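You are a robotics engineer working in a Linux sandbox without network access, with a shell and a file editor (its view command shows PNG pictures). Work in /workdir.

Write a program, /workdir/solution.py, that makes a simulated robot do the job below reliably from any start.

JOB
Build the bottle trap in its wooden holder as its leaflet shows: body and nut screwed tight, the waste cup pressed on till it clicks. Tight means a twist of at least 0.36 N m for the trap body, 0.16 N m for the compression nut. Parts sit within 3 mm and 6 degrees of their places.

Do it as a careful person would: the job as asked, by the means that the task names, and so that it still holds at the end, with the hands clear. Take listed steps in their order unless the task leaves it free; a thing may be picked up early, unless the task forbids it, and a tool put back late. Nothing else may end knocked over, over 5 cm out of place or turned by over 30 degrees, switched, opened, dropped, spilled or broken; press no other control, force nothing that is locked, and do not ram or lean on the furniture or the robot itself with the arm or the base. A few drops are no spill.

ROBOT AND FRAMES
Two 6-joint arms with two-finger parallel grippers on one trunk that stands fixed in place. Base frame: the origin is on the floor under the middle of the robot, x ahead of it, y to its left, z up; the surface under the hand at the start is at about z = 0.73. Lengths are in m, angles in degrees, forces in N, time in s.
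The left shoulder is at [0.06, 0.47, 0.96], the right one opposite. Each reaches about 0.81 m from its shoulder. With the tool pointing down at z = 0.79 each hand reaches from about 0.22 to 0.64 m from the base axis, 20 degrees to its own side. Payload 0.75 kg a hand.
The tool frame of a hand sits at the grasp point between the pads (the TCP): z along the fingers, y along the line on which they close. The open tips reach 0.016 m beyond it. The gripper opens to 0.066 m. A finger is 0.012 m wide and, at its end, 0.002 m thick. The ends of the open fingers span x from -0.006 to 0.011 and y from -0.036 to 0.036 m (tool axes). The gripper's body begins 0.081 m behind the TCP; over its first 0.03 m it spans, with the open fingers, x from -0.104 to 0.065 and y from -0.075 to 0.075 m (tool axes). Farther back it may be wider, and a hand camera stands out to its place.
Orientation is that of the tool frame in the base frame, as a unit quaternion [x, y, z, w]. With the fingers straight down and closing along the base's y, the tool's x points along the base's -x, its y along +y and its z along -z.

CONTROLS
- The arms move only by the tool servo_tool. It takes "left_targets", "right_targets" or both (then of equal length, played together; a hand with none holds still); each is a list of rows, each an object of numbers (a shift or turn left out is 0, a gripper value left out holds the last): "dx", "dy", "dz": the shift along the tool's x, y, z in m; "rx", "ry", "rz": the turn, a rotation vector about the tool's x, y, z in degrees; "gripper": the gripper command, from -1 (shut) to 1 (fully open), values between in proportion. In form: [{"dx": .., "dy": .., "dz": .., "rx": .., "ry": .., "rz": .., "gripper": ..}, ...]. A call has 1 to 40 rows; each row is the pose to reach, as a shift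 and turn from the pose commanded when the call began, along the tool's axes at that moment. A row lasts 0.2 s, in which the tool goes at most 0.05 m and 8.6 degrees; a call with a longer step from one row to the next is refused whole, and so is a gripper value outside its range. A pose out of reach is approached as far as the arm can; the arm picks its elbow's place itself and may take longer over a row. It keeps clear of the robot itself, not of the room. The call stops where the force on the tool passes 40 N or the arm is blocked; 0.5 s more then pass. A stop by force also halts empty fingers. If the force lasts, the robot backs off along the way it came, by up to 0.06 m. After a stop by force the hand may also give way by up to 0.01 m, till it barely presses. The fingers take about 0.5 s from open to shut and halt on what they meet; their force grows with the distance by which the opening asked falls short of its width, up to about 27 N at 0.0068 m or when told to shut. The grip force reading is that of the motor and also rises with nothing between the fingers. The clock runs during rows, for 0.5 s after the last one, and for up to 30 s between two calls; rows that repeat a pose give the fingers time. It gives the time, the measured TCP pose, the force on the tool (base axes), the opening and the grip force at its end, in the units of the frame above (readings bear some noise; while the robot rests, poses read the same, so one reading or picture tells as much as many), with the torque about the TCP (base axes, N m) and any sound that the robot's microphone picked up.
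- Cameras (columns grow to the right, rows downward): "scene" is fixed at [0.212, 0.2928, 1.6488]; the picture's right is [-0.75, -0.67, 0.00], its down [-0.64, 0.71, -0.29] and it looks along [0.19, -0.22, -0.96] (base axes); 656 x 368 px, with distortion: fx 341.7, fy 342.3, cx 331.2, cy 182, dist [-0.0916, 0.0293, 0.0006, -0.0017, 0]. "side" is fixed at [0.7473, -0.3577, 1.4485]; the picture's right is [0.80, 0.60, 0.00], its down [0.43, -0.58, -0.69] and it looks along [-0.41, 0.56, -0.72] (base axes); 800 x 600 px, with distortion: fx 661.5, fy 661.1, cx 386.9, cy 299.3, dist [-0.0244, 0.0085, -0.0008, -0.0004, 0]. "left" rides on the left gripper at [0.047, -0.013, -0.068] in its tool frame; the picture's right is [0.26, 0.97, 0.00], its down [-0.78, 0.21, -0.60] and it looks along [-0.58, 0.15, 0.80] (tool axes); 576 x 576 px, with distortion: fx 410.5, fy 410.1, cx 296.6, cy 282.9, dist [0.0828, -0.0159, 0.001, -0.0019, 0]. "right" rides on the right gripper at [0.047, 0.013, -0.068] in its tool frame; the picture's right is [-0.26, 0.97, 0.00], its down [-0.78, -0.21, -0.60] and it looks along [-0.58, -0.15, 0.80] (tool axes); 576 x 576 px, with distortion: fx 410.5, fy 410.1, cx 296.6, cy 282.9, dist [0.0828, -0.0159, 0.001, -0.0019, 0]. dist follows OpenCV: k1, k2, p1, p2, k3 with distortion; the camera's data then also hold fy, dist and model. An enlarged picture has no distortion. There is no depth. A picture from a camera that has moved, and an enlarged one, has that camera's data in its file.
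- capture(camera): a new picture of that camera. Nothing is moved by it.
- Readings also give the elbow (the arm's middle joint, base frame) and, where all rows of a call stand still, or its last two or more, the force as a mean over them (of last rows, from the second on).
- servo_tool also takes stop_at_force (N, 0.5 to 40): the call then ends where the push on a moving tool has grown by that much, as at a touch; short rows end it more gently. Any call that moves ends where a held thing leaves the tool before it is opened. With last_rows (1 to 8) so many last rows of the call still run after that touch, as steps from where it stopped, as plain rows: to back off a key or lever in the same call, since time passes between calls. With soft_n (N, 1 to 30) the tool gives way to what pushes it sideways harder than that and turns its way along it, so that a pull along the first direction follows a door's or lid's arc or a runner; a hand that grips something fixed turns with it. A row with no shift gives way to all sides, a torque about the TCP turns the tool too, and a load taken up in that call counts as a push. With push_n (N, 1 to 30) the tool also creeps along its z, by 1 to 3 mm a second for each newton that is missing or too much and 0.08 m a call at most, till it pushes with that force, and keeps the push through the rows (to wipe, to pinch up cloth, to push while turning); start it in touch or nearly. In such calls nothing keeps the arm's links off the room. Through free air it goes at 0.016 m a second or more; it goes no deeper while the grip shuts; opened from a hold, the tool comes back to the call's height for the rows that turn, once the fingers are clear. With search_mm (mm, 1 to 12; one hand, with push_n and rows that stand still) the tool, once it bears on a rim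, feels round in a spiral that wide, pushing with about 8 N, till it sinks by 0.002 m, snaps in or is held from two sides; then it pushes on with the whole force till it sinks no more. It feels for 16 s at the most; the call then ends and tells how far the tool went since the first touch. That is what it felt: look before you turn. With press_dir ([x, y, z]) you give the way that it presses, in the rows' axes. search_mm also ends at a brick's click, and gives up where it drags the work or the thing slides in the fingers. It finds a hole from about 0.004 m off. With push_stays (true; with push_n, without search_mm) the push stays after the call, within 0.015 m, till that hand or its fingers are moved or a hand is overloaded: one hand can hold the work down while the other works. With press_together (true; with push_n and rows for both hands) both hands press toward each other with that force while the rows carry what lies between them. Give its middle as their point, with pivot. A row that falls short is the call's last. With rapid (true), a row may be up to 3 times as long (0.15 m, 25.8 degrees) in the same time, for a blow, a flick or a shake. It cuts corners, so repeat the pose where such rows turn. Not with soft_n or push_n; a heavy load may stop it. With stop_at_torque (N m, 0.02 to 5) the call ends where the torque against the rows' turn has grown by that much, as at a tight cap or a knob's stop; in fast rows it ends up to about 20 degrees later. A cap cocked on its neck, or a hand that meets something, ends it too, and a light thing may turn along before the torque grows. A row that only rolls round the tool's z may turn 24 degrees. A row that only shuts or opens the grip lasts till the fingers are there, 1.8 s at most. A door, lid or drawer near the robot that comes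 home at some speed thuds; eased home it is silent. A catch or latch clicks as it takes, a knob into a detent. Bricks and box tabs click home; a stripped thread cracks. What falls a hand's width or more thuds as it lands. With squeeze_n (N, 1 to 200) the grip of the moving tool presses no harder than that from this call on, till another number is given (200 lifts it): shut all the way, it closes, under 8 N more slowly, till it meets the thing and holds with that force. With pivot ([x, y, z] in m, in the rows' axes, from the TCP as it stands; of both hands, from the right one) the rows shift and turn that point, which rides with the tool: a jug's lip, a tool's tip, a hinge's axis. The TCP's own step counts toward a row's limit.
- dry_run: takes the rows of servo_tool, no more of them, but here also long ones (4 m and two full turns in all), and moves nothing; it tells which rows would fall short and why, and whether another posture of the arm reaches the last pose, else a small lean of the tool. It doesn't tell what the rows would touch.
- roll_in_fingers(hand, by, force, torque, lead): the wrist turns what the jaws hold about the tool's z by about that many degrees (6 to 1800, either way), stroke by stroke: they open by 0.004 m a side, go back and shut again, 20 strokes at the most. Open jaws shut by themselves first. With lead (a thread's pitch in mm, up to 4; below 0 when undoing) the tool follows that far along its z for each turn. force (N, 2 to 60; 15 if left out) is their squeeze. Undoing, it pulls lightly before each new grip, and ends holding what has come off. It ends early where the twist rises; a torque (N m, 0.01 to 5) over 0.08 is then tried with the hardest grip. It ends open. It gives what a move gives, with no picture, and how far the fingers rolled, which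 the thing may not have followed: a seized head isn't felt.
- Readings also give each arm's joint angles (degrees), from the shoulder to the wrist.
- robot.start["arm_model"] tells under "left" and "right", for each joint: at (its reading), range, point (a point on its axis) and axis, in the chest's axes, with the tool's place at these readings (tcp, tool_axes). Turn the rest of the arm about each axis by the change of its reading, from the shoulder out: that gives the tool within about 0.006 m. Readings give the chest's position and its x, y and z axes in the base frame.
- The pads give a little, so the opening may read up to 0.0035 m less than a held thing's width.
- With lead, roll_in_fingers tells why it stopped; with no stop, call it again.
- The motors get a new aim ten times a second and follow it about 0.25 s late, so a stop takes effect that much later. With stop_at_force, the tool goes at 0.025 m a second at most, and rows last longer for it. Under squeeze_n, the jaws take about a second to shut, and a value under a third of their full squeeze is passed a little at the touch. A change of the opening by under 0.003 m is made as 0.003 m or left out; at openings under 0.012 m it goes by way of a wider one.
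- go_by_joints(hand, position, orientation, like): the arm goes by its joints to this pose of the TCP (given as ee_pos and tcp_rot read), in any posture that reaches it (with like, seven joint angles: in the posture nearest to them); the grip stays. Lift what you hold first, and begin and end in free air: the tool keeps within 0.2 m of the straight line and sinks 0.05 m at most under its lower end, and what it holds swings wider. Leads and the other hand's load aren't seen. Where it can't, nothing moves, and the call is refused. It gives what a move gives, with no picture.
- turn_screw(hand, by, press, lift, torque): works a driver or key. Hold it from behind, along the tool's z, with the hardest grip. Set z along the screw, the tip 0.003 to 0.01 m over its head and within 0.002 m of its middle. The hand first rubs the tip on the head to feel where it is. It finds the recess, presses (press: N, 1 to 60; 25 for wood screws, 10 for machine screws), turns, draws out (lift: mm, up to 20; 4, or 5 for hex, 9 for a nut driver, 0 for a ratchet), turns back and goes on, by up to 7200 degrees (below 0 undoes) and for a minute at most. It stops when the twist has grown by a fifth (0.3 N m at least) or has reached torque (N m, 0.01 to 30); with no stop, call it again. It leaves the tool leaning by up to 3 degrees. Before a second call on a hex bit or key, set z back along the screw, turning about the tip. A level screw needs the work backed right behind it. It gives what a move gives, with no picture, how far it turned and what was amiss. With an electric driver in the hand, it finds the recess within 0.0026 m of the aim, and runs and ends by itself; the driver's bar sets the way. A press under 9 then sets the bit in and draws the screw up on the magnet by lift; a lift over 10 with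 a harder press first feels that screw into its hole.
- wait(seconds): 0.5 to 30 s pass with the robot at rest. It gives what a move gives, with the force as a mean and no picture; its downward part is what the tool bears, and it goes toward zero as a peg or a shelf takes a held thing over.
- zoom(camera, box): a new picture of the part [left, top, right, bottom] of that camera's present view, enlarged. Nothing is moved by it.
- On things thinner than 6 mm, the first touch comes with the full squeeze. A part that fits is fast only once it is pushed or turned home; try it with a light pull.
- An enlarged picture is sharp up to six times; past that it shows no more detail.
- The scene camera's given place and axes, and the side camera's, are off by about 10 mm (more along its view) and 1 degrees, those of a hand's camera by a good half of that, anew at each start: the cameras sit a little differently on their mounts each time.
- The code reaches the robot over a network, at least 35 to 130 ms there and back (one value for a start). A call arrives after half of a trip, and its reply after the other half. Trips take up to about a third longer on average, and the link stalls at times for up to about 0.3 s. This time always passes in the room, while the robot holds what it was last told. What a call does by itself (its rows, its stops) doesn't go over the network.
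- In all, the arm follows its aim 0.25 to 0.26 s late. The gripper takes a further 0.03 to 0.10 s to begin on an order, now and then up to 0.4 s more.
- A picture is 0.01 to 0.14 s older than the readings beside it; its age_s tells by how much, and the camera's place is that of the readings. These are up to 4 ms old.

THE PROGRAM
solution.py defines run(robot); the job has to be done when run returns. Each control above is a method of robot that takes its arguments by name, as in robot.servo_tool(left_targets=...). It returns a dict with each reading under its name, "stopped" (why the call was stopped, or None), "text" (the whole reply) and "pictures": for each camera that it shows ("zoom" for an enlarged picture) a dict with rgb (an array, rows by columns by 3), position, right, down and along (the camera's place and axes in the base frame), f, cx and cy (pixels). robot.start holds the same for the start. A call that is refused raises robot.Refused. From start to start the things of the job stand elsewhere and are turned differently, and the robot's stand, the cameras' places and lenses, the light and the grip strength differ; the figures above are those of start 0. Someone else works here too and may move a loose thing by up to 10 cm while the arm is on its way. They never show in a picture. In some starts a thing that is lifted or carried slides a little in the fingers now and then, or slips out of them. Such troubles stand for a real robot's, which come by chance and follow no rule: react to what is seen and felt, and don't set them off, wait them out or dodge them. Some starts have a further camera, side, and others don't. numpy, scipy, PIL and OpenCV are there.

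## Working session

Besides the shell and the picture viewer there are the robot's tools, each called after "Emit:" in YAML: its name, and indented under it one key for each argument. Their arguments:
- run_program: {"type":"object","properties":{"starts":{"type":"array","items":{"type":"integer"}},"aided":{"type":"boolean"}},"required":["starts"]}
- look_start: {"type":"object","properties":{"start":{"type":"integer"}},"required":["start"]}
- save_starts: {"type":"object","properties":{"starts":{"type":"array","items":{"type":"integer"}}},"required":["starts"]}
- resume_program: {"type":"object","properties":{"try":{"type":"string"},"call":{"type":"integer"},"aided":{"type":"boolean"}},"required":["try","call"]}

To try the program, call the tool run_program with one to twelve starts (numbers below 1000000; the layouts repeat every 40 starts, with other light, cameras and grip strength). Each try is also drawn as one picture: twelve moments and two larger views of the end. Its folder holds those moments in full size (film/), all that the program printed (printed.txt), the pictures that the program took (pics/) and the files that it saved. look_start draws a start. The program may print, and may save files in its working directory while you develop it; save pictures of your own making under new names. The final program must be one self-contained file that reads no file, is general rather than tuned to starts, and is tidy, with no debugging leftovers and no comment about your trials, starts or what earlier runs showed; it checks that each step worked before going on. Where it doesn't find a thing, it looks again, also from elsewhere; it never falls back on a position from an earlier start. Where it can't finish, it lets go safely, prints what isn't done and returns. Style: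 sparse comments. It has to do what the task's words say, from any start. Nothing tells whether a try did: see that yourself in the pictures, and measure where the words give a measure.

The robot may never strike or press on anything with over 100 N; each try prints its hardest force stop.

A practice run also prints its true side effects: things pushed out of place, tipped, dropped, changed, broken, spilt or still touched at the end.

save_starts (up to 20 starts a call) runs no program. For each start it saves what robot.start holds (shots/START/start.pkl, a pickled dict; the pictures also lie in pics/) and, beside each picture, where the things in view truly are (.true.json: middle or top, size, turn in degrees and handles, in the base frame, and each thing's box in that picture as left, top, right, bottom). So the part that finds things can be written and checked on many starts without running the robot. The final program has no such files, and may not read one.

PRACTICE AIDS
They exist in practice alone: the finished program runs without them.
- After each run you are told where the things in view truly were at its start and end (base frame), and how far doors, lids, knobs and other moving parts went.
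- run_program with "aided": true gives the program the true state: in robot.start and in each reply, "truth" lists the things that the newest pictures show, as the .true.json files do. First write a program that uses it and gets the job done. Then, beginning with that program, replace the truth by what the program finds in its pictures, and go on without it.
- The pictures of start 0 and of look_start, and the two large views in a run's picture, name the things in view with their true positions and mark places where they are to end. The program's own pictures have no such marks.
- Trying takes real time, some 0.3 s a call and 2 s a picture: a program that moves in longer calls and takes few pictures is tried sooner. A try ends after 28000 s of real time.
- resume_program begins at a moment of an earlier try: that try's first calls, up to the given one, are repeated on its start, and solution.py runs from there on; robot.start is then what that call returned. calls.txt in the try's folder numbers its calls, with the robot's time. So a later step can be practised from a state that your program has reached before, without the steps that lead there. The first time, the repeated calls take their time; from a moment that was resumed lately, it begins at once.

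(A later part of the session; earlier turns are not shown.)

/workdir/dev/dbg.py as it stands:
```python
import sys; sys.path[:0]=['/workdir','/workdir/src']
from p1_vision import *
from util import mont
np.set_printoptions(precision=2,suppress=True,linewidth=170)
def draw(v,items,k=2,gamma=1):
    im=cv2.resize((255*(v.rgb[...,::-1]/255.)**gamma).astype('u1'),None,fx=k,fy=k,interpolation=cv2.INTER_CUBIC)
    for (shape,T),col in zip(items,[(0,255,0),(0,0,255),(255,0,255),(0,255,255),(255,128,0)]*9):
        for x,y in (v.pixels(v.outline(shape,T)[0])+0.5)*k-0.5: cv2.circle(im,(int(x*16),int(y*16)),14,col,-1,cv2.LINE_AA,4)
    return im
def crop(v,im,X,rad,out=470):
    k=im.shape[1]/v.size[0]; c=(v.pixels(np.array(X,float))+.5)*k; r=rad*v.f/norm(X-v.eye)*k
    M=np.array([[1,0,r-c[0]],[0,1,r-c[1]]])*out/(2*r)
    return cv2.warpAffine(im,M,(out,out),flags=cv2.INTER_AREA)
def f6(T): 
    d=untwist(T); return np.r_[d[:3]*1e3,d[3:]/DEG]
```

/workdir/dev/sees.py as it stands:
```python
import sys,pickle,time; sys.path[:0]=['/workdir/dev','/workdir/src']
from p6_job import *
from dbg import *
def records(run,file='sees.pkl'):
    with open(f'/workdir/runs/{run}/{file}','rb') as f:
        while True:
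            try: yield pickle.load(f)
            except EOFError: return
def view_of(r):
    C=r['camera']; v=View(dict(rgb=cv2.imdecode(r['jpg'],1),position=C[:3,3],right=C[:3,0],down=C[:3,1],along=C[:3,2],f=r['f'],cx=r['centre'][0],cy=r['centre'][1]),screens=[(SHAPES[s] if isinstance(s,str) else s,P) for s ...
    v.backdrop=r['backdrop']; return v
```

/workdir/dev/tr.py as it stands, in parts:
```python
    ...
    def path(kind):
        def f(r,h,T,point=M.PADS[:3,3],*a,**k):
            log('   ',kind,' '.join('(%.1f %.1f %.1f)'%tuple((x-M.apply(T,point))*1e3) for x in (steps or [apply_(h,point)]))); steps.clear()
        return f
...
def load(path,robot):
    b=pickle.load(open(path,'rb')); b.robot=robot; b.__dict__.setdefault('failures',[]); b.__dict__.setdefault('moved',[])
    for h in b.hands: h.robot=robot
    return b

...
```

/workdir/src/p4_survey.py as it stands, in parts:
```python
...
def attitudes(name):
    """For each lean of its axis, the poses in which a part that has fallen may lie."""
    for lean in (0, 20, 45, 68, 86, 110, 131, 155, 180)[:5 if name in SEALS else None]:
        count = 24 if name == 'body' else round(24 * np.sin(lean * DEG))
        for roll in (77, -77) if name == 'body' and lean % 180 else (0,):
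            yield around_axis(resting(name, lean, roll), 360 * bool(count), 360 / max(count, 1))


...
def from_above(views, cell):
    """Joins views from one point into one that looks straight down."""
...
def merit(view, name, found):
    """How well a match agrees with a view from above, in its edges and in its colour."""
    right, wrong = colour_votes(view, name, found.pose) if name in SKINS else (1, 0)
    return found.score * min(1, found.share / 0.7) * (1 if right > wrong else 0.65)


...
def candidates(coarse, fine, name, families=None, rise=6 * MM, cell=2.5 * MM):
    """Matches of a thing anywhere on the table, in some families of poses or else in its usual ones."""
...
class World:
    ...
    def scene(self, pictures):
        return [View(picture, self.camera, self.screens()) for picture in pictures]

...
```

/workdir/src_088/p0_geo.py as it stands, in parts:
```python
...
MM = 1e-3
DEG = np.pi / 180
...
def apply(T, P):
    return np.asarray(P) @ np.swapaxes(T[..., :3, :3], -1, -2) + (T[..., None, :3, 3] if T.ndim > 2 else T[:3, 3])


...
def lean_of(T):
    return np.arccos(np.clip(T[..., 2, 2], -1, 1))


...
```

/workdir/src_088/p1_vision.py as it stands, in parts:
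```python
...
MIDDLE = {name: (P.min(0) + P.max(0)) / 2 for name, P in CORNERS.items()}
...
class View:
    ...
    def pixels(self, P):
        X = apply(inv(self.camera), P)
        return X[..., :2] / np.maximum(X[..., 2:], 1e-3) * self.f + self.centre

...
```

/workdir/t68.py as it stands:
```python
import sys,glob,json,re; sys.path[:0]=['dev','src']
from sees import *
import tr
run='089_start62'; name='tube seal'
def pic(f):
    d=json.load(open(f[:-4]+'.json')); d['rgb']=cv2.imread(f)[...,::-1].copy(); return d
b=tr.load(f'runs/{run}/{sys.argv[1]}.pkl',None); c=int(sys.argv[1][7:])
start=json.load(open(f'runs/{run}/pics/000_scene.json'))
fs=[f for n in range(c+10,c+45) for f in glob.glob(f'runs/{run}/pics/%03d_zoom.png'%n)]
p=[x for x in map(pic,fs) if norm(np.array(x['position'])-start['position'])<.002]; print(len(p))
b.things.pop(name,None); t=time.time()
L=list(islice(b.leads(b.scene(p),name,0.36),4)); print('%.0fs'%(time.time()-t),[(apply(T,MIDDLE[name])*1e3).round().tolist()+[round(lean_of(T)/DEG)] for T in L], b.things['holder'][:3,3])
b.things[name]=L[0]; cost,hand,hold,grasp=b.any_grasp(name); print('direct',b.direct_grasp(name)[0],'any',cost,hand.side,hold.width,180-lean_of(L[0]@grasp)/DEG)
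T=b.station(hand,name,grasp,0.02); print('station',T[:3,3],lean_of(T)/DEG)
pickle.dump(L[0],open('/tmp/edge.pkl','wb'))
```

```bash
cd /workdir && cat src/p5_plan.py
```

```text
from p4_survey import *


# ---------------------------------------------------------------- planning

TURNS = spin(2, np.arange(36) * 10 * DEG)
BACK = 45 * MM


class Hold:
    """A way to hold a part (mm): pads at a height on its axis, or aside on its wall, and fingers pitched from the axis.

    flat: the wall is pinched by its faces, with the fingers pitched from the radius."""

    def __init__(self, height, width, pitches, aside=0, flat=False, frame=np.eye(4)):
        self.height, self.width, self.opening = height * MM, width * MM, min(width * MM + 12 * MM, OPEN)
        self.pitches = np.radians(np.array(pitches))
        rise = 5 * np.abs(np.sin(self.pitches)) * (aside and not flat)
        poses = [[TURNS @ shift(0, side * aside * MM, (height + up) * MM) @ spin(0, -side * flat * np.pi / 2)
                  @ spin(1, np.pi - pitch) for side in ((1, -1) if aside else (1,))]
                 for pitch, up in zip(self.pitches, rise)]
        self.poses = frame @ np.reshape(poses, (len(pitches), -1, 4, 4)) @ inv(PADS)


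def backed(T, distance=BACK):
    """Tool poses drawn back along the fingers, or straight up where the camera is on the lower side."""
    way = unit(np.stack([np.minimum(T[..., 2, 0], 0), 0 * T[..., 2, 1], np.minimum(T[..., 2, 2], -0.4)], -1))
    T = T.copy()
    T[..., :3, 3] += distance * np.einsum('...ij,...j->...i', T[..., :3, :3], way)
    return T


def pitches(least, most):
    return [pitch for pitch in range(-most, most + 1, 10) if abs(pitch) >= least]


# The first hold of each part is the one by which it is fitted; the others serve to set it down elsewhere.
HOLDS = {'bowl': [Hold(51.5, 49, range(20, 71, 10)), Hold(51.5, 49, range(-70, 11, 10)),
                  Hold(30, 54.3, pitches(90, 150))],
         'bowl seal': [Hold(2.5, 4.3, pitches(0, 30), 27.35), Hold(2, 4, pitches(0, 60), 25, flat=True)],
         'body': [Hold(73.5, 41.8, pitches(0, 70)), Hold(73.5, 41.8, pitches(80, 90)), Hold(9, 59.2, pitches(90, 160)),
                  Hold(45, 35, pitches(0, 80), frame=OUTLET)],
         'tube': [Hold(94, 32, pitches(0, 70)), Hold(45, 32, pitches(50, 130)), Hold(15, 32, pitches(110, 180))],
         'tube seal': [Hold(3.2, 4.1, pitches(0, 30), 18.45), Hold(3, 6, pitches(0, 60), 16.5, flat=True)],
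         'nut': [Hold(13, 53.4, pitches(0, 60)), Hold(12, 53.4, pitches(70, 150))],
         'cup': [Hold(33, 60, pitches(0, 60)), Hold(7.5, 39, pitches(80, 150))],
         'strainer': [Hold(23.5, 13.7, pitches(0, 40)), Hold(24.5, 13.7, pitches(50, 90)),
                      Hold(5.6, 47, pitches(70, 130))]}

# Other leans (degrees) in which a part can be let go, so that it ends upright or on its side.
SIDEWAYS = {'bowl': (84.2,), 'bowl seal': (35, 50), 'tube seal': (35, 50), 'nut': (90,), 'cup': (68.2, 85),
            'strainer': (30, 50)}

NECK, BARREL, KNURL = Hold(73.5, 41.8, pitches(0, 30)), Hold(48, 58, pitches(0, 30)), Hold(13, 53.4, pitches(0, 30))
STRADDLES = {'bowl seal': Hold(63, 52, pitches(0, 30)), 'tube seal': Hold(108, 35.5, pitches(0, 30))}
POKE = Hold(42, 0, pitches(0, 20))

# Each part's place: the thing it goes onto, and the heights on that thing (mm) at which the part's foot is
# when the two meet, when it comes to rest, and when it is home.
Seat = namedtuple('Seat', 'on mouth rest home')
SEATS = {'bowl': Seat('holder', 24, 8.5, 8.5), 'bowl seal': Seat('bowl', 60, 43.8, 43.8),
         'body': Seat('bowl', 60, 52.7, 47.5), 'tube': Seat('body', 80, 15.3, 15.3),
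         'tube seal': Seat('tube', 105, 67.8, 67.8), 'nut': Seat('tube', 84, 59.5, 54.5),
         'cup': Seat('tube', 105, 92.5, 91), 'strainer': Seat('cup', 37, 23.4, 23.4)}

# The leaflet has the outlet on the right, and the body gets tight 913 degrees after its thread takes.
OUTLET_AT_FIRST = (-90 + 913) * DEG
OUTLET_AMISS = 20


def hand_balls(opening, sign):
    """Balls (x, y, z, radius) that stand for a gripper in the tool frame."""
    balls = []
    for back in (0, 5, 11, 18, 26, 35, 45, 56, 68, 80):
        t, margin = min(back / 68, 1), min(back / 12, 2.5)
        xs, ys = np.linspace(-1.5 - 24 * t, 8.5 + 16 * t, 2 if back < 20 else 3), (6 * t, 2.5 + 0.42 * back)
        balls += [(x, side * (opening / MM / 2 + y), 16.3 - back, margin) for x in xs for y in ys for side in (-1, 1)]
    balls += [(x, y, z, 12) for x in (-31, 24) for y in np.linspace(-69, 69, 9) for z in (-75, -102)]
    balls += [(-3, y, z, 12) for y in (-69, 69) for z in (-75, -102)]
    balls += [(x, -13 * sign, z, 15) for x in (40, 52) for z in (-75, -88)]
    balls += [(x, y, z, 14) for x, z in ((-64, -108), (-88, -103), (-105, -118), (-100, -138)) for y in (-16, 0, 16)]
    return np.array(balls + [(0, 0, z, 46) for z in (-135, -165, -195)]) * MM


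class Planner(World):
    """Finds poses and ways in which an arm keeps clear of the things."""

    def __init__(self, robot):
        super().__init__(robot)
        self.hands = [Hand(robot, side) for side in ('left', 'right')]
        self.failures = []

    def gaps(self, hand, q, opening, but=(), load=None):
        """For each posture, how far the arm and its load (name, pose in the tool) stay from each thing."""
        balls = hand_balls(opening, hand.sign)
        if load:
            balls = np.vstack([balls, np.pad(apply(load[1], CORNERS[load[0]][::3]), ((0, 0), (0, 1)))])
        elbow, wrist, _ = (T[:, None, :3, 3] for T in hand.chain(q))
        forearm = apply(hand.stand(hand.error), wrist + np.linspace(0, 0.6, 5)[:, None] * (elbow - wrist))
        P = np.concatenate([apply(hand.tool_at(q), balls[:, :3]), forearm], 1)
        radius = np.r_[balls[:, 3], [45 * MM] * 5]
        unseen = np.abs(P[..., 1] - self.things['holder'][1, 3]) > 0.44
        gaps = {'table': (P[..., 2] - radius - TABLE - 0.11 * unseen).min(1),
                'platform': (np.maximum(P[..., 0] - hand.error[9] - 0.188, P[..., 2] - 0.842) - radius).min(1)}
        for name in self.things.keys() - set(but):
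            offset = P - apply(self.things[name], MIDDLE[name])
            near = np.einsum('ijk,ijk->ij', offset, offset) < (RADIUS[name] + radius + 40 * MM) ** 2
            each = np.ones(near.shape)
            each[near] = self.gap(P[near], name)
            gaps[name] = (each - radius).min(1)
        return gaps

    def clearance(self, hand, q, opening=OPEN, but=(), load=None):
        return np.min(list(self.gaps(hand, q, opening, but, load).values()), 0)

    def costs(self, hand, tools, opening, but, lift=0.0):
        """How awkward each tool pose is, also when drawn back or lifted; inf if it is impossible."""
        shape, tools = tools.shape[:-2], tools.reshape(-1, 4, 4)
        stages = [tools, backed(tools, BACK / 2), backed(tools)] + [shift(z=lift) @ tools] * (lift > 0)
        q = hand.joints_for(np.array(stages))
        able = hand.reaches(q).all(0) & (np.ptp(q, axis=0).max(1) < 50 * DEG)
        stretch, wrist = (q[..., 2].min(0) - hand.bend) / DEG, q[..., 4].min(0) / DEG
        cost = (np.maximum(40 - stretch, 0) / 18) ** 2 + (np.maximum(42 - wrist, 0) / 16) ** 2
        cost += (q[0, :, 3] / (110 * DEG)) ** 2 + (q[0, :, 5] / (160 * DEG)) ** 8 + np.exp(q[0, :, 1] / DEG / 2 - 33.5)
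        cost += sum(6 * (norm((tools - failed) * [1, 1, 1, 20], axis=(1, 2)) < 0.7) for failed in self.failures)
        for stage in q:
            if able.any():
                for name, gap in self.gaps(hand, stage[able], opening, but).items():
                    least, ample = (0.2 * MM, 4 * MM) if name in ('table', 'seal rest') else (2 * MM, 12 * MM)
                    cost[able] += np.where(gap < least, np.inf, 3 * (np.maximum(ample - gap, 0) / (10 * MM)) ** 2)
                able &= np.isfinite(cost)
        return np.where(able, cost, np.inf).reshape(shape)

    def seat(self, name, height):
        """The upright pose of a part at a height (mm) on the thing that it goes onto."""
        turn = heading(self.things['holder'][:3, 0]) + OUTLET_AT_FIRST * (name == 'body')
        return shift(*apply(self.things[SEATS[name].on], height * MM * UP)) @ spin(2, turn)

    def seat_costs(self, hand, name, grasps):
        seat = SEATS[name]
        height = seat.mouth if name in SEALS else seat.rest
        return self.costs(hand, self.seat(name, height) @ grasps, HOLDS[name][0].opening, (name, seat.on),
                          (seat.mouth - height + 25) * MM)

    def fitting_costs(self, name):
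        """For each hand and grasp, how awkward it is to bring a part to its seat."""
        hold, tables = HOLDS[name][0], []
        for hand in self.hands:
            as_held = self.seat_costs(hand, name, hold.poses)
            turned = np.sort(as_held.reshape(len(hold.pitches), -1, 36))[..., 5 if name == 'bowl' else 1].repeat(36, 1)
            cost = np.minimum(as_held, turned + OUTLET_AMISS) if name == 'body' else turned
            tables.append(cost + (hold.pitches[:, None] / (45 * DEG)) ** 2)
        return tables

    def best_grasp(self, name, T, hold, onward, but=()):
        """The cheapest (cost, hand, hold, grasp) for a part at T, given each hand's costs of going on from there."""
        tools, options = T @ hold.poses, []
        for hand, later in zip(self.hands, onward):
            cost = later + np.zeros(tools.shape[:2])
            able = np.isfinite(cost) & (tools[..., 2, 2] < -0.3)
            cost[~able] = np.inf
            if able.any():
                X = apply(inv(backed(tools[able]) @ hand.camera) @ T, CORNERS[name][::5])
                in_sight = (np.abs(X[..., :2]) < 0.68 * X[..., 2:]).all(2).mean(1)
                cost[able] += self.costs(hand, tools[able], hold.opening, [name, *but], BACK)
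                cost[able] += 40 * np.maximum(0.4 - in_sight, 0)
            options.append((cost.min(), hand, hold, hold.poses.reshape(-1, 4, 4)[cost.argmin()]))
        return min(options, key=lambda option: option[0])

    def grasp_on(self, name, hold, onward):
        """The best grasp on a part where it is; one that hangs on the stack is taken by its highest side."""
        T = self.things[name]
        if not self.stacked(name):
            return self.best_grasp(name, T, hold, onward)
        heights = (T @ hold.poses @ PADS)[..., 2, 3]
        below = (heights.max(1, keepdims=True) - heights) / MM
        return self.best_grasp(name, T, hold, [cost + below for cost in onward], [SEATS[name].on])

    def direct_grasp(self, name):
        return self.grasp_on(name, HOLDS[name][0], self.fitting_costs(name))

    def any_grasp(self, name):
        """The best grasp for moving a part: from above, and with the fingers toward the part's foot if that can be."""
        def awkward(hold):
            return 2 + 2 * (self.things[name] @ hold.poses)[..., 2, 2] + 1.5 * (1 + hold.poses[..., 2, 2]) ** 2

        options = [self.grasp_on(name, hold, [awkward(hold)] * 2) for hold in HOLDS[name]]
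        return min(options, key=lambda option: option[0])

    @contextmanager
    def foreseeing(self, name, toward):
        """Builds the stack in thought until it is a part's turn, with the outlet toward a point."""
        things = dict(self.things)
        for part in PARTS[:PARTS.index(name)]:
            if part not in self.fixed:
                T = self.seat(part, SEATS[part].home)
                self.things[part] = shift(*T[:3, 3]) @ spin(2, heading(toward - T[:3, 3]))
        try:
            yield
        finally:
            self.things = things

    def in_the_way(self, name):
        """Whether a part lies so near the holder that the growing stack would hit it or wall it in."""
        T = self.things[name]
        if norm((apply(T, MIDDLE[name]) - self.things['holder'][:3, 3])[:2]) > 0.15:
            return False
        with self.foreseeing(name, apply(T, MIDDLE[name])):
            P = apply(T, CORNERS[name])
            P = np.vstack([P, (P + np.roll(P, 16, 0)) / 2])
            hit = any(self.gap(P, part).min() < 12 * MM for part in PARTS[:PARTS.index(name)] if part not in self.fixed)
            later = self.any_grasp(name)[0]
        return hit or later > self.any_grasp(name)[0] + 3

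    def free_spots(self, name):
        """Places on the table with room for a part, the roomiest first."""
        centre = self.things['holder'][:3, 3]
        x, y = np.mgrid[0.3:0.62:0.015, -0.24:0.241:0.015]
        P = np.c_[x.ravel(), y.ravel() + centre[1], 0 * x.ravel() + TABLE]
        room = np.min([self.gap(P + z * UP, other) for other in self.things if other != name
                       for z in (5 * MM, 25 * MM, 60 * MM)] + [norm(P - centre, axis=1) - 70 * MM], 0)
        while room.max() > RADIUS[name] + 5 * MM:
            k = room.argmax()
            yield P[k], room[k] - RADIUS[name]
            room[norm(P - P[k], axis=1) < 50 * MM] = 0

    def station(self, hand, name, grasp, opening):
        """The best place on the table for a held part, and one from which it can be fitted if there is such."""
        tips = apply(grasp, hand_balls(opening, hand.sign)[:8, :3])

        def options_at(spot, room, rests):
            for rest in rests:
                turning = lean_of(rest) > DEG or name == 'body'
                rolls = TURNS[::18] if turning and name != 'body' else TURNS[:1]
                places = (shift(*spot) @ TURNS[::3, None] @ rest @ rolls).reshape(-1, 4, 4)
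                drop = np.clip(TABLE + MM - apply(places, tips)[..., 2].min(1), 0, 12 * MM)
                places[:, 2, 3] += drop
                cost = self.costs(hand, places @ grasp, opening, [name], BACK) + drop / MM
                cost += max(0, 2 - room / (20 * MM)) + lean_of(rest) + 4 * (lean_of(rest) > DEG and name in SIDEWAYS)
                yield from ((cost[k], places[k]) for k in np.argsort(cost)[:8 if turning else 1] if cost[k] < np.inf)

        def options(rests):
            return sum(islice(filter(None, (list(options_at(*spot, rests)) for spot in self.free_spots(name))), 6), [])

        def total(option):
            with self.foreseeing(name, option[1][:3, 3]):
                return option[0] + min(self.best_grasp(name, option[1], HOLDS[name][0], onward)[0], 50)

        plumb = resting(name, lean_of(grasp @ spin(1, np.pi)) / DEG, -heading(grasp[:3, 2]) / DEG)
        choice = (options([rest for rest, _ in RESTS[name]] + [resting(name, lean) for lean in SIDEWAYS.get(name, ())])
                  or options([plumb]))
        if not choice:
            raise Trouble('there is no place to set the %s down' % name)
        with self.foreseeing(name, hand.shoulder):
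            onward = self.fitting_costs(name)
        return min(choice, key=total)[1]

    def stroke(self, name, hold, span, allowed=True):
        """The best (hand, grasp, angle) for turning a part of the stack clockwise by up to span steps of 10 degrees."""
        best = np.inf, None, None, None
        for hand in self.hands:
            tools = shift(*self.things[name][:3, 3]) @ spin(2, heading(self.things[name][:3, 0])) @ hold.poses
            cost, q = self.costs(hand, tools, hold.opening, [name]), hand.joints_for(tools)
            cost += (hold.pitches[:, None] / (25 * DEG)) ** 2
            smooth = np.abs(q - np.roll(q, 1, 1)).max(2) < 30 * DEG
            total = np.where(allowed, cost, np.inf)
            for steps in range(1, span + 1):
                total = total + np.where(np.roll(smooth, steps - 1, 1), np.roll(cost, steps, 1), np.inf)
                pitch, turn = np.unravel_index(total.argmin(), total.shape)
                worth = total.min() / (steps + 1) + 1.2 * span / steps
                if worth < best[0]:
                    best = worth, hand, hold.poses[pitch, turn], steps * 10 * DEG
        if best[1] is None:
            raise Trouble('no hand can turn the %s' % name)
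        return best[1:]

    def route(self, hand, goal, opening):
        """Joint poses that lead to a goal over the things, slowly where there is little room."""
        low = np.maximum(hand.limits[:, 0] + DEG, [-9, -9, hand.bend + 12 * DEG, -9, 8 * DEG, -9])

        def exits(q):
            for back, rise in product((0, BACK), (0, 0.04, 0.08, 0.13, 0.2)):
                T = backed(hand.tool_at(q), back)
                stops = [T] * (back > 0) + [shift(z=rise) @ T] * (rise > 0)
                yield back + rise, [q] + [np.clip(hand.joints_for(S), low, hand.limits[:, 1] - DEG) for S in stops]

        best, but = (np.inf, None, None), hand.load[:1] if hand.load else ()
        for first, last in sorted(product(exits(hand.q), exits(goal)), key=lambda ways: ways[0][0] + ways[1][0]):
            corners = first[1] + last[1][::-1]
            path = np.vstack([np.linspace(a, b, int(np.abs(b - a).max() / (2.5 * DEG)) + 3)
                              for a, b in zip(corners, corners[1:])])
            gap = self.clearance(hand, path, opening, but, hand.load)
            wanted = np.minimum(*(gap[k] + 0.08 * np.abs(path - path[k]).max(1) for k in (0, -1)))
            lack, danger = ((np.minimum(wanted, most) - gap).max() for most in (30 * MM, 6 * MM))
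            if danger < 6 * MM and lack + 3 * danger < best[0]:
                best = lack + 3 * danger, path, gap
            if best[0] < 2 * MM:
                break
        if best[1] is None:
            raise Trouble('there is no clear way for the %s arm' % hand.side)
        return hand.paced(best[1], np.interp(best[2][1:], [10 * MM, 40 * MM], [3, 1]))

    def vantages(self, hand, point, distances, slants, lean, clear, count=1500):
        """Postures from which a hand's camera sees a point; slants and lean (degrees) bound sight line and fingers."""
        draw = np.random.default_rng(0).uniform
        R = pointing(draw(-np.pi, np.pi, count), draw(0, lean * DEG, count), draw(-np.pi, np.pi, count))
        sight = unit((R @ hand.camera)[:, :3, 2] + 0.35 * R[:, :3, 2])
        R[:, :3, 3] = point - sight * draw(*distances, count)[:, None] - (R @ hand.camera)[:, :3, 3]
        q, slant = hand.joints_for(R), np.arccos(-sight[:, 2]) / DEG
        q = q[hand.reaches(q, 10 * DEG) & (q[:, 4] > 25 * DEG) & (slant > slants[0]) & (slant < slants[1])]
        return q[self.clearance(hand, q) > clear] if len(q) else q
```

```bash
cd /workdir && ls runs/089_start62/*.pkl | head -30; sed -i "s/range(c+10,c+45)/range(int(sys.argv[2]),int(sys.argv[3]))/" t68.py; timeout 500 python t68.py trouble633 1001 1016
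```

```text
runs/089_start62/body.pkl
runs/089_start62/bowl.pkl
runs/089_start62/cal.pkl
runs/089_start62/moves.pkl
runs/089_start62/sees.pkl
runs/089_start62/trouble1137.pkl
runs/089_start62/trouble1239.pkl
runs/089_start62/trouble1440.pkl
runs/089_start62/trouble1542.pkl
runs/089_start62/trouble1743.pkl
runs/089_start62/trouble1845.pkl
runs/089_start62/trouble2046.pkl
runs/089_start62/trouble2148.pkl
runs/089_start62/trouble2349.pkl
runs/089_start62/trouble2451.pkl
runs/089_start62/trouble2652.pkl
runs/089_start62/trouble2754.pkl
runs/089_start62/trouble2955.pkl
runs/089_start62/trouble3057.pkl
runs/089_start62/trouble3258.pkl
runs/089_start62/trouble3354.pkl
runs/089_start62/trouble3456.pkl
runs/089_start62/trouble436.pkl
runs/089_start62/trouble525.pkl
runs/089_start62/trouble633.pkl
runs/089_start62/trouble834.pkl
runs/089_start62/trouble936.pkl
runs/089_start62/tube.pkl
15
1s [[609.0, 340.0, 746.0, 46]] [0.4 0.  0.7]
direct inf any 5.493854285479172 left 0.006 43.95143873811256
station [0.6 0.3 0.7] 50.0
```

```bash
cd /workdir && cat src/p0_geo.py src/p2_arm.py src/p3_hand.py
```

```text
from collections import namedtuple
from contextlib import contextmanager, suppress
from copy import copy
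from functools import cached_property
from itertools import islice, product

import cv2
import numpy as np
from numpy.linalg import inv, norm
from scipy.optimize import least_squares
from scipy.spatial import ConvexHull
from scipy.spatial.transform import Rotation

MM = 1e-3
DEG = np.pi / 180
UP = np.array([0.0, 0.0, 1.0])
TABLE = 0.73


class Trouble(Exception):
    """A step did not work out."""


# ---------------------------------------------------------------- geometry

def pose(R=np.eye(3), p=(0, 0, 0)):
    T = np.eye(4)
    T[:3, :3], T[:3, 3] = R, p
    return T


def shift(x=0.0, y=0.0, z=0.0):
    return pose(p=(x, y, z))


def spin(axis, angle):
    """Turns about a coordinate axis, for any array of angles."""
    c, s = np.cos(angle), np.sin(angle)
    i, j = (axis + 1) % 3, (axis + 2) % 3
    T = np.zeros(np.shape(angle) + (4, 4))
    T[..., axis, axis] = T[..., 3, 3] = 1
    T[..., i, i] = T[..., j, j] = c
    T[..., j, i], T[..., i, j] = s, -s
    return T


def rot(v):
    return Rotation.from_rotvec(v).as_matrix()


def rotvec(R):
    return Rotation.from_matrix(R).as_rotvec()


def twist(d):
    return pose(rot(d[3:]), d[:3])


def untwist(T):
    return np.concatenate([T[..., :3, 3], rotvec(T[..., :3, :3])], -1)


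def apply(T, P):
    return np.asarray(P) @ np.swapaxes(T[..., :3, :3], -1, -2) + (T[..., None, :3, 3] if T.ndim > 2 else T[:3, 3])


def unit(v):
    return v / (norm(v, axis=-1, keepdims=True) + 1e-12)


def heading(v):
    return np.arctan2(v[..., 1], v[..., 0])


def lean_of(T):
    return np.arccos(np.clip(T[..., 2, 2], -1, 1))


def between(A, B, t):
    return pose(rot(t * rotvec(B[:3, :3] @ A[:3, :3].T)) @ A[:3, :3], A[:3, 3] + t * (B[:3, 3] - A[:3, 3]))


def pointing(azimuth, lean, roll):
    """Tool axes: fingers leaning from straight down toward an azimuth, then rolled."""
    return spin(2, azimuth) @ spin(1, np.pi - lean) @ spin(2, roll)
from p0_geo import *


# -------------------------------------------------------------------- arms

class Arm:
    """One arm: kinematics with a learnt error model, and motion that allows for joint friction."""

    JOINTS = [0, 1, 3, 4, 5, 6]
    # joint offsets, sag, base shift and turn, camera shift and turn
    SPREAD = np.r_[np.array([0.5, 0.5, 0.5, 3, 1.5, 1]) * DEG, [0.3 * DEG] * 3,
                   np.array([20, 20, 6]) * MM, np.array([0.1, 0.1, 2]) * DEG, [0.5 * MM] * 3, [0.4 * DEG] * 3]

    def __init__(self, robot, side):
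        self.robot, self.side = robot, side
        self.sign = 1 if side == 'left' else -1
        model = robot.start['arm_model'][side]
        points = apply(pose(np.array(robot.start['chest axes']).T, robot.start['chest position']),
                       np.vstack([model['point'], model['tcp']]))
        self.shoulder = points[1]
        self.upper, self.fore, self.hand = (norm(points[b] - points[a]) for a, b in ((1, 3), (3, 5), (5, 7)))
        rise = points[3] - points[1]
        self.mirror = np.where([1, 0, 0, 1, 0, 1], -np.sign(model['axis'][0][2]), 1)
        waist, pitch = np.radians(model['at'][:2]) * self.mirror[:2]
        self.bend = np.arctan2(rise[0] * np.cos(waist) - rise[1] * np.sin(waist), rise[2]) - pitch
        self.limits = np.radians(model['range'])[self.JOINTS]
        self.error = np.zeros(len(self.SPREAD))
        right, along = np.array([0.2564 * self.sign, 0.9666, 0]), np.array([-0.5779, 0.1531 * self.sign, 0.8016])
        self.mount = pose(Rotation.from_matrix(np.c_[right, np.cross(along, right), along]).as_matrix(),
                          [0.0476, -0.0126 * self.sign, -0.0683])
        self.sightings, self.sounds = [], ''
        self.trim = np.zeros(6)
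        self.read(robot.start)
        self.sync()

    # kinematics

    def chain(self, q):
        """Elbow, wrist and tool frames of the ideal arm."""
        q = np.moveaxis(np.asarray(q), -1, 0)
        elbow = shift(*self.shoulder) @ spin(2, -q[0]) @ spin(1, q[1] + self.bend) @ shift(z=self.upper)
        wrist = elbow @ spin(1, q[2] - self.bend) @ shift(z=self.fore) @ spin(2, -q[3])
        return elbow, wrist, wrist @ spin(1, q[4]) @ spin(2, -q[5]) @ shift(z=self.hand)

    def ideal(self, q):
        return self.chain(q)[2]

    def ideal_joints(self, T):
        w = T[..., :3, 3] - self.hand * T[..., :3, 2] - self.shoulder
        d = norm(w, axis=-1)
        knee = np.arccos(np.clip((d ** 2 - self.upper ** 2 - self.fore ** 2) / (2 * self.upper * self.fore), -1, 1))
        q0, q2 = -heading(w), knee + self.bend
        q1 = (np.arccos(w[..., 2] / d) - self.bend
              - np.arctan2(self.fore * np.sin(knee), self.upper + self.fore * np.cos(knee)))
        R = spin(1, -q1 - q2) @ spin(2, q0) @ T
        return np.stack([q0, q1, q2, -heading(R[..., 2]), lean_of(R), -np.arctan2(R[..., 2, 1], -R[..., 2, 0])], -1)

    def levers(self, q):
        """How far out the elbow, the wrist and the tool are from the shoulder."""
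        out = spin(2, -np.asarray(q)[..., 0])[..., :3, 0]
        return [((T[..., :3, 3] - self.shoulder) * out).sum(-1) for T in self.chain(q)]

    def offsets(self, q, error):
        e, w, t = self.levers(q)
        zero = 0 * e
        return error[:6] + np.stack([zero, error[6] * (e + w + t), error[7] * (w + t - 2 * e), zero,
                                     error[8] * 3 * (t - w), zero], -1)

    def stand(self, error):
        return shift(*self.shoulder) @ twist(error[9:15]) @ shift(*-self.shoulder)

    def tool_at(self, q, error=None):
        error = self.error if error is None else error
        return self.stand(error) @ self.ideal(q + self.offsets(q, error))

    def joints_for(self, T):
        q = self.ideal_joints(inv(self.stand(self.error)) @ T)
        return q - self.offsets(q, self.error)

    def reaches(self, q, margin=1.5 * DEG):
        inside = ((q > self.limits[:, 0] + margin) & (q < self.limits[:, 1] - margin)).all(-1)
        return (inside & (q[..., 2] > self.bend + 14 * DEG) & (q[..., 2] < 140 * DEG) & (np.abs(q[..., 3]) < 110 * DEG)
                & (q[..., 4] > 8 * DEG))

    def jacobian(self, q, point=(0, 0, 0)):
        T = self.ideal(q + np.vstack([np.zeros(6), 1e-6 * np.eye(6)])) @ shift(*point)
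        return np.c_[T[1:, :3, 3] - T[0, :3, 3], rotvec(T[1:, :3, :3] @ T[0, :3, :3].T)].T / 1e-6

    @property
    def tool(self):
        return self.tool_at(self.q)

    @property
    def camera(self):
        return self.mount @ twist(self.error[15:])

    def calibrate(self, loose=False):
        """Fits the error model to all sightings; loose: the camera's place on the hand is not yet known."""
        q, seen, place, weight = (np.array(column) for column in zip(*self.sightings))
        spread = self.SPREAD.copy()
        spread[15:18] *= 12 if loose else 1

        def misfit(x):
            error = x * spread
            D = inv(place) @ self.tool_at(q, error) @ self.mount @ twist(error[15:]) @ inv(seen) @ place
            return np.r_[np.einsum('nij,nj->ni', weight, untwist(D)).ravel(), x]

        self.error = least_squares(misfit, self.error / spread, loss='soft_l1' if loose else 'cauchy').x * spread

    # readings

    def read(self, reply):
        self.reply = reply
        self.sounds += str(reply.get('heard', ''))
        self.width = reply[self.side + '_grip_width']
        T = pose(Rotation.from_quat(reply[self.side + '_tcp_rot']).as_matrix(), reply[self.side + '_ee_pos'])
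        q = np.radians(reply[self.side + '_joint angles'])[self.JOINTS] * self.mirror
        F, scale = self.ideal(q), np.r_[[0.15 * MM] * 3, [0.05 * DEG] * 3]
        J = self.jacobian(q) / scale[:, None]
        gap = np.r_[T[:3, 3] - F[:3, 3], rotvec(T[:3, :3] @ F[:3, :3].T)] / scale
        self.q = q + np.linalg.solve(J.T @ J + np.eye(6) / (0.05 * DEG) ** 2, J.T @ gap)
        return reply

    # motion

    def friction(self, q):
        """How far the command has to lead each joint to move it backward (row 0) or forward (row 1)."""
        e, w, t = self.levers(q)
        side = 0.39 * np.sin(q[1] + q[2]) * np.sin(q[3]) * np.sin(q[4])
        back = [-0.17, -0.6 - 2.6 * e - 3.1 * w, -0.8, side - 0.18, -0.25 - 1.5 * (t - w), -0.2]
        forth = [0.15, 0.44 - 0.9 * e - 0.55 * w - 0.5 * t, 0.04, side + 0.18, 0.25 - 1.5 * (t - w), 0.2]
        return np.radians([back, forth]) + self.trim

    def sync(self):
        """Sets the command afresh, in the middle of the friction band: it drifts, and a stop leaves it unknown."""
        self.aim = self.q + self.friction(self.q).mean(0)
        T = self.ideal(self.aim)
        with suppress(self.robot.Refused):
            self.read(self.robot.go_by_joints(hand=self.side, position=T[:3, 3].tolist(),
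                                              orientation=Rotation.from_matrix(T[:3, :3]).as_quat().tolist(),
                                              like=np.insert(self.q * self.mirror / DEG, 2, 0).tolist()))

    def row_size(self, path):
        """How many rows each step of a joint path is worth."""
        T = self.ideal(path)
        steps = untwist(inv(T[:-1]) @ T[1:])
        return np.maximum(norm(steps[:, :3], axis=1) / (45 * MM), norm(steps[:, 3:], axis=1) / (8.2 * DEG))

    def send(self, aims, grip=None):
        """Plays joint commands as rows of servo_tool."""
        aims = np.vstack([self.aim, aims])
        aims = np.vstack([np.linspace(a, b, int(size) + 2)[1:]
                          for a, b, size in zip(aims, aims[1:], self.row_size(aims))])
        for first in range(0, len(aims), 40):
            steps = untwist(inv(self.ideal(self.aim)) @ self.ideal(aims[first:first + 40]))
            rows = [dict(zip(('dx', 'dy', 'dz', 'rx', 'ry', 'rz'), np.r_[d[:3], d[3:] / DEG].tolist())) for d in steps]
            if grip is not None:
                rows = [dict(row, gripper=float(np.clip(grip / 0.033 - 1, -1, 1))) for row in rows]
            reply = self.read(self.robot.servo_tool(**{self.side + '_targets': rows}))
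            self.aim = aims[first + len(rows) - 1].copy()
            halt = reply['stopped'] or next((key for key in reply if key.startswith(self.side + ' hand')), None)
            if halt:
                self.sync()
                raise Trouble('the %s arm was stopped: %s' % (self.side, halt))

    def follow(self, path, grip=None):
        """Takes the joints along a path, the command leading each by its friction."""
        at, lead, way, aims = self.q.copy(), self.aim - self.q, np.zeros(6), []
        for q in path:
            moving = np.abs(q - at) > 0.04 * DEG
            way = np.where(moving, np.sign(q - at), way)
            band = self.friction(q)
            wanted = np.where(way > 0, band[1], np.where(way < 0, band[0], np.clip(lead, *band)))
            if np.abs(wanted - lead).max() > 0.5 * DEG:
                aims += [at + (lead + wanted) / 2, at + wanted]
            lead, at = wanted, np.where(moving, q, at)
            aims.append(at + lead)
        self.send(aims + aims[-1:], grip)

    def line(self, T, step=15 * MM, grip=None):
        A = self.tool
        count = int(max(norm(T[:3, 3] - A[:3, 3]) / step, norm(rotvec(T[:3, :3] @ A[:3, :3].T)) / (5 * DEG))) + 1
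        self.follow(self.joints_for(np.array([between(A, T, (k + 1) / count) for k in range(count)])), grip)

    def swing(self, goal):
        self.follow(self.paced(np.linspace(self.q, goal)))

    def paced(self, path, slowness=1):
        """Points of a fine joint path that lie a row apart."""
        sizes = np.maximum(1.25 * self.row_size(path), np.abs(np.diff(path, axis=0)).max(1) / (9 * DEG))
        gone = np.r_[0, np.cumsum(sizes * slowness + 1e-9)]
        stops = np.linspace(0, gone[-1], int(gone[-1]) + 2)[1:]
        return np.array([np.interp(stops, gone, joint) for joint in path.T]).T
from p1_vision import *
from p2_arm import *


# ------------------------------------------------------------------- hands

OPEN = 66 * MM
LEAD = 2 * MM
JAM = 0.45
TIPS = np.array([3.6, 0, 14.7]) * MM
PADS = shift(*TIPS)


def screwed(T, centre, angles):
    """A pose after clockwise turns down the thread about an upright axis."""
    poses = shift(*centre) @ spin(2, -angles) @ shift(*-centre) @ T
    poses[..., 2, 3] -= LEAD * angles / (2 * np.pi)
    return poses


def frame_in(lens, camera, point, radius):
    """The zoom box that shows a ball round a point."""
    size, X = np.array(lens['rgb'].shape[1::-1]), apply(inv(camera), point)
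    half = size / 2 * np.clip(2 * radius * lens['f'] / X[2] / size.min(), 1 / 6, 1)
    middle = np.clip(X[:2] / X[2] * lens['f'] + [lens['cx'], lens['cy']], half, size - half)
    return np.r_[middle - half, middle + half].tolist()


class Hand(Arm):
    """An arm with its gripper and camera."""

    STIFFNESS = np.array([118, 126, 196, 33, 86, 20.0])

    def __init__(self, robot, side):
        super().__init__(robot, side)
        self.lens, self.load, self.backdrop = robot.start['pictures'][side], None, None

    def look(self, point=None, radius=None, screens=()):
        camera = self.tool @ self.camera
        if point is None:
            picture = self.robot.capture(camera=self.side)['pictures'][self.side]
        else:
            box = frame_in(self.lens, camera, point, radius)
            picture = self.robot.zoom(camera=self.side, box=box)['pictures']['zoom']
        view = View(picture, camera, [(finger_solids(self.width), self.tool)] + list(screens))
        view.backdrop = self.backdrop = view.backdrop if self.backdrop is None else self.backdrop
        return view

    def find_mount(self, views):
        """Places the camera on the hand by where it sees the open fingers."""
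        rgb = np.median([view.rgb for view in views], 0).astype(np.uint8)
        view = View(dict({key: self.lens[key] for key in ('position', 'right', 'down', 'along', 'f', 'cx', 'cy')},
                         rgb=rgb), self.camera)
        spread = [5 * MM] * 3 + [0.5 * DEG] * 3
        found = max((search(view, finger_outline(self.width), shift(z=z * MM), spread, 10 * MM)
                     for z in range(-12, 13, 3)), key=lambda found: found.score)
        self.mount = inv(found.pose) @ self.camera if found.score > 0.8 else self.camera
        self.error[15:] = 0

    def sight(self, q, view, found, place):
        """Notes where the camera was, from its view of a fixed thing whose place is known."""
        seen = place @ inv(found.pose) @ view.camera
        cover = inv(found.information + np.eye(6)) + np.diag([0.2 * MM] * 3 + [0.08 * DEG] * 3) ** 2
        self.sightings.append((q, seen, place, np.linalg.cholesky(inv(cover)).T))

    def grip(self, width):
        self.relax()
        self.send([self.aim] * 2, width)

    def relax(self):
        """Centres the command in the friction band, so that the arm doesn't creep."""
        middle = self.q + self.friction(self.q).mean(0)
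        self.send([(self.aim + middle) / 2, middle])

    def miss(self, T, point):
        return apply(self.tool, point) - apply(T, point)

    def steer(self, T, point, weights=(1, 1, 1)):
        """Goes to a pose nearby, and trims the command by what is still missing there."""
        self.line(T)
        gap = np.r_[-self.miss(T, point) * weights, rotvec(T[:3, :3] @ self.tool[:3, :3].T)]
        J = self.jacobian(self.q, point)
        self.trim = np.clip(self.trim + 0.3 * np.linalg.solve(J.T @ J + 1e-3 * np.eye(6), J.T @ gap),
                            -0.5 * DEG, 0.5 * DEG)

    def settle(self, T, point=TIPS, within=0.6 * MM, slack=2.5 * MM, tries=6):
        """Centres a point of the tool over its place in a pose; its height is corrected only beyond some slack."""
        for _ in range(tries):
            miss = self.miss(T, point)
            off = abs(miss[2]) > slack
            if norm(miss[:2]) < within and not off:
                break
            self.steer(shift(z=np.clip(miss[2] - 0.4 * MM, -0.7 * slack, 0.4 * slack)) @ T, point, (1, 1, 0.5 * off))

    def lower(self, T, point=TIPS, step=2.5 * MM, patience=3, feel=0.0):
        """Lets the tool down to a pose in small steps; where it is held up, it feels about. Returns what is left."""
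        lowest, stalls = self.miss(T, point)[2], 0
        while lowest > 0 and stalls < patience:
            aside = feel * np.sqrt(max(stalls - 1, 0)) * np.array([np.cos(2.4 * stalls), np.sin(2.4 * stalls)])
            height = max(lowest - step, -0.5 * MM) - min(stalls, 3) * MM
            self.steer(shift(*aside, height) @ T, point, (1, 1, 0))
            height = self.miss(T, point)[2]
            lowest, stalls = min(lowest, height), 0 if height < lowest - 0.7 * MM else stalls + 1
        return lowest

    def bear_down(self, T, force):
        """Presses the fingertips down with a force, keeping them in line with a pose."""
        q = self.joints_for(shift(z=self.miss(T, TIPS)[2]) @ T)
        lead, band = -force * self.jacobian(q, TIPS)[2] / self.STIFFNESS, self.friction(q)
        lead += band.mean(0) + np.clip(lead / (0.3 * DEG), -1, 1) * (band[1] - band[0]) / 2
        self.send(np.linspace(self.aim, q + lead, 4)[[1, 2, 3, 3]])
        return norm(self.reply[self.side + '_wrist_force'])

    def twist(self):
        """The clockwise torque of the last joint."""
        wrench = np.r_[self.reply[self.side + '_wrist_force'], self.reply[self.side + '_torque']]
        return self.jacobian(self.q)[:, 5] @ wrench

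    def wind(self, T, centre, angle, free, step, torque):
        """Turns a gripped screw part till it resists, in small steps past a free angle. Returns angle and torque."""
        gone = reached = 0
        while gone < angle and reached <= torque:
            loose = gone + 15 * DEG < free
            last, gone = gone, min(gone + (15 * DEG if loose else step), angle)
            angles = np.linspace(last, gone, int((gone - last) / (6 * DEG)) + 2)[1:]
            self.follow(self.joints_for(screwed(T, centre, angles)))
            reached = self.twist()
            if loose and reached < JAM:
                reached = 0
        return gone, reached
```

```bash
cd /workdir && cat > t69.py <<'E'
import sys,glob,json,re; sys.path[:0]=['dev','src']
from sees import *
import tr
np.set_printoptions(precision=3)
run='089_start62'; name='tube seal'
def pic(f):
    d=json.load(open(f[:-4]+'.json')); d['rgb']=cv2.imread(f)[...,::-1].copy(); return d
b=tr.load(f'runs/{run}/trouble633.pkl',None)
start=json.load(open(f'runs/{run}/pics/000_scene.json'))
fs=[f for n in range(1001,1016) for f in glob.glob(f'runs/{run}/pics/%03d_zoom.png'%n)]
p=[x for x in map(pic,fs) if norm(np.array(x['position'])-start['position'])<.002]
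b.things.pop(name,None)
print(b.things['holder'][:3,3])
views=b.scene(p); fine=from_above(views,0.6*MM); coarse=from_above(views,1.3*MM)
m=[(merit(fine,name,f),f.score,f.pose) for f in candidates(coarse,fine,name,attitudes(name))]
m.sort(key=lambda x:-x[0])
for s,sc,T in m[:12]: print(round(s,2),round(sc,2),apply(T,MIDDLE[name]),round(lean_of(T)/DEG))
x,y=fine.pixels(np.array([0.625,0.335,0.74])).astype(int)
im=fine.rgb[max(y-100,0):y+100,max(x-100,0):x+100]
cv2.imwrite('v/a.png',cv2.resize(im[...,::-1],None,fx=3,fy=3,interpolation=cv2.INTER_CUBIC))
E
timeout 500 python t69.py; grep -n -i "holder\|tube seal" runs/089_start62/*.txt | grep -i "truly\|true" | head -5; ls runs/089_start62 | head -50
```

```text
[0.407 0.048 0.73 ]
0.44 0.67 [ 0.689 -0.038  0.741] 45
0.4 0.62 [ 0.685 -0.037  0.746] 45
0.4 0.62 [ 0.689 -0.038  0.741] 20
0.4 0.61 [ 0.7   -0.038  0.731] 0
0.4 0.61 [ 0.691 -0.037  0.75 ] 69
0.4 0.61 [ 0.681 -0.036  0.75 ] 65
0.37 0.37 [0.273 0.243 0.735] 0
0.36 0.56 [0.45  0.348 0.749] 65
0.36 0.56 [0.292 0.382 0.726] 0
0.34 0.52 [0.288 0.376 0.739] 20
0.34 0.52 [ 0.183 -0.202  0.75 ] 81
0.33 0.51 [0.288 0.376 0.743] 46
runs/089_start62/log.txt:159:  sought tube seal True t=764 c=471
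body.pkl
bowl.pkl
cal.pkl
calls.txt
d001_examine_bowl.jpg
d002_spot_bowl.jpg
d003_spot_bowl.jpg
d004_check_load_bowl.jpg
d005_check_load_bowl.jpg
d006_examine_bowl.jpg
d007_spot_body.jpg
d008_spot_body.jpg
d009_check_load_body.jpg
d010_check_load_body.jpg
d011_examine_body.jpg
d012_spot_body.jpg
d013_spot_body.jpg
d014_examine_body.jpg
d015_spot_body.jpg
d016_spot_body.jpg
d017_examine_body.jpg
d018_spot_tube.jpg
d019_spot_tube.jpg
d020_check_load_tube.jpg
d021_check_load_tube.jpg
d022_examine_tube.jpg
d023_spot_tube_seal.jpg
d024_spot_tube_seal.jpg
d025_check_load_tube_seal.jpg
d026_check_load_tube_seal.jpg
d027_check_load_tube_seal.jpg
d028_neck.jpg
d029_check_load_tube_seal.jpg
d030_neck.jpg
d031_examine_tube_seal.jpg
d032_examine_tube_seal.jpg
d033_spot_tube_seal.jpg
d034_spot_tube_seal.jpg
d035_check_load_tube_seal.jpg
d036_fail_tube_seal.jpg
d037_fail_tube_seal.jpg
d038_fail_tube_seal.jpg
d039_examine_tube_seal.jpg
d040_spot_tube_seal.jpg
d041_spot_tube_seal.jpg
d042_check_load_tube_seal.jpg
d043_check_load_tube_seal.jpg
d044_check_load_tube_seal.jpg
d045_neck.jpg
d046_check_load_tube_seal.jpg
```

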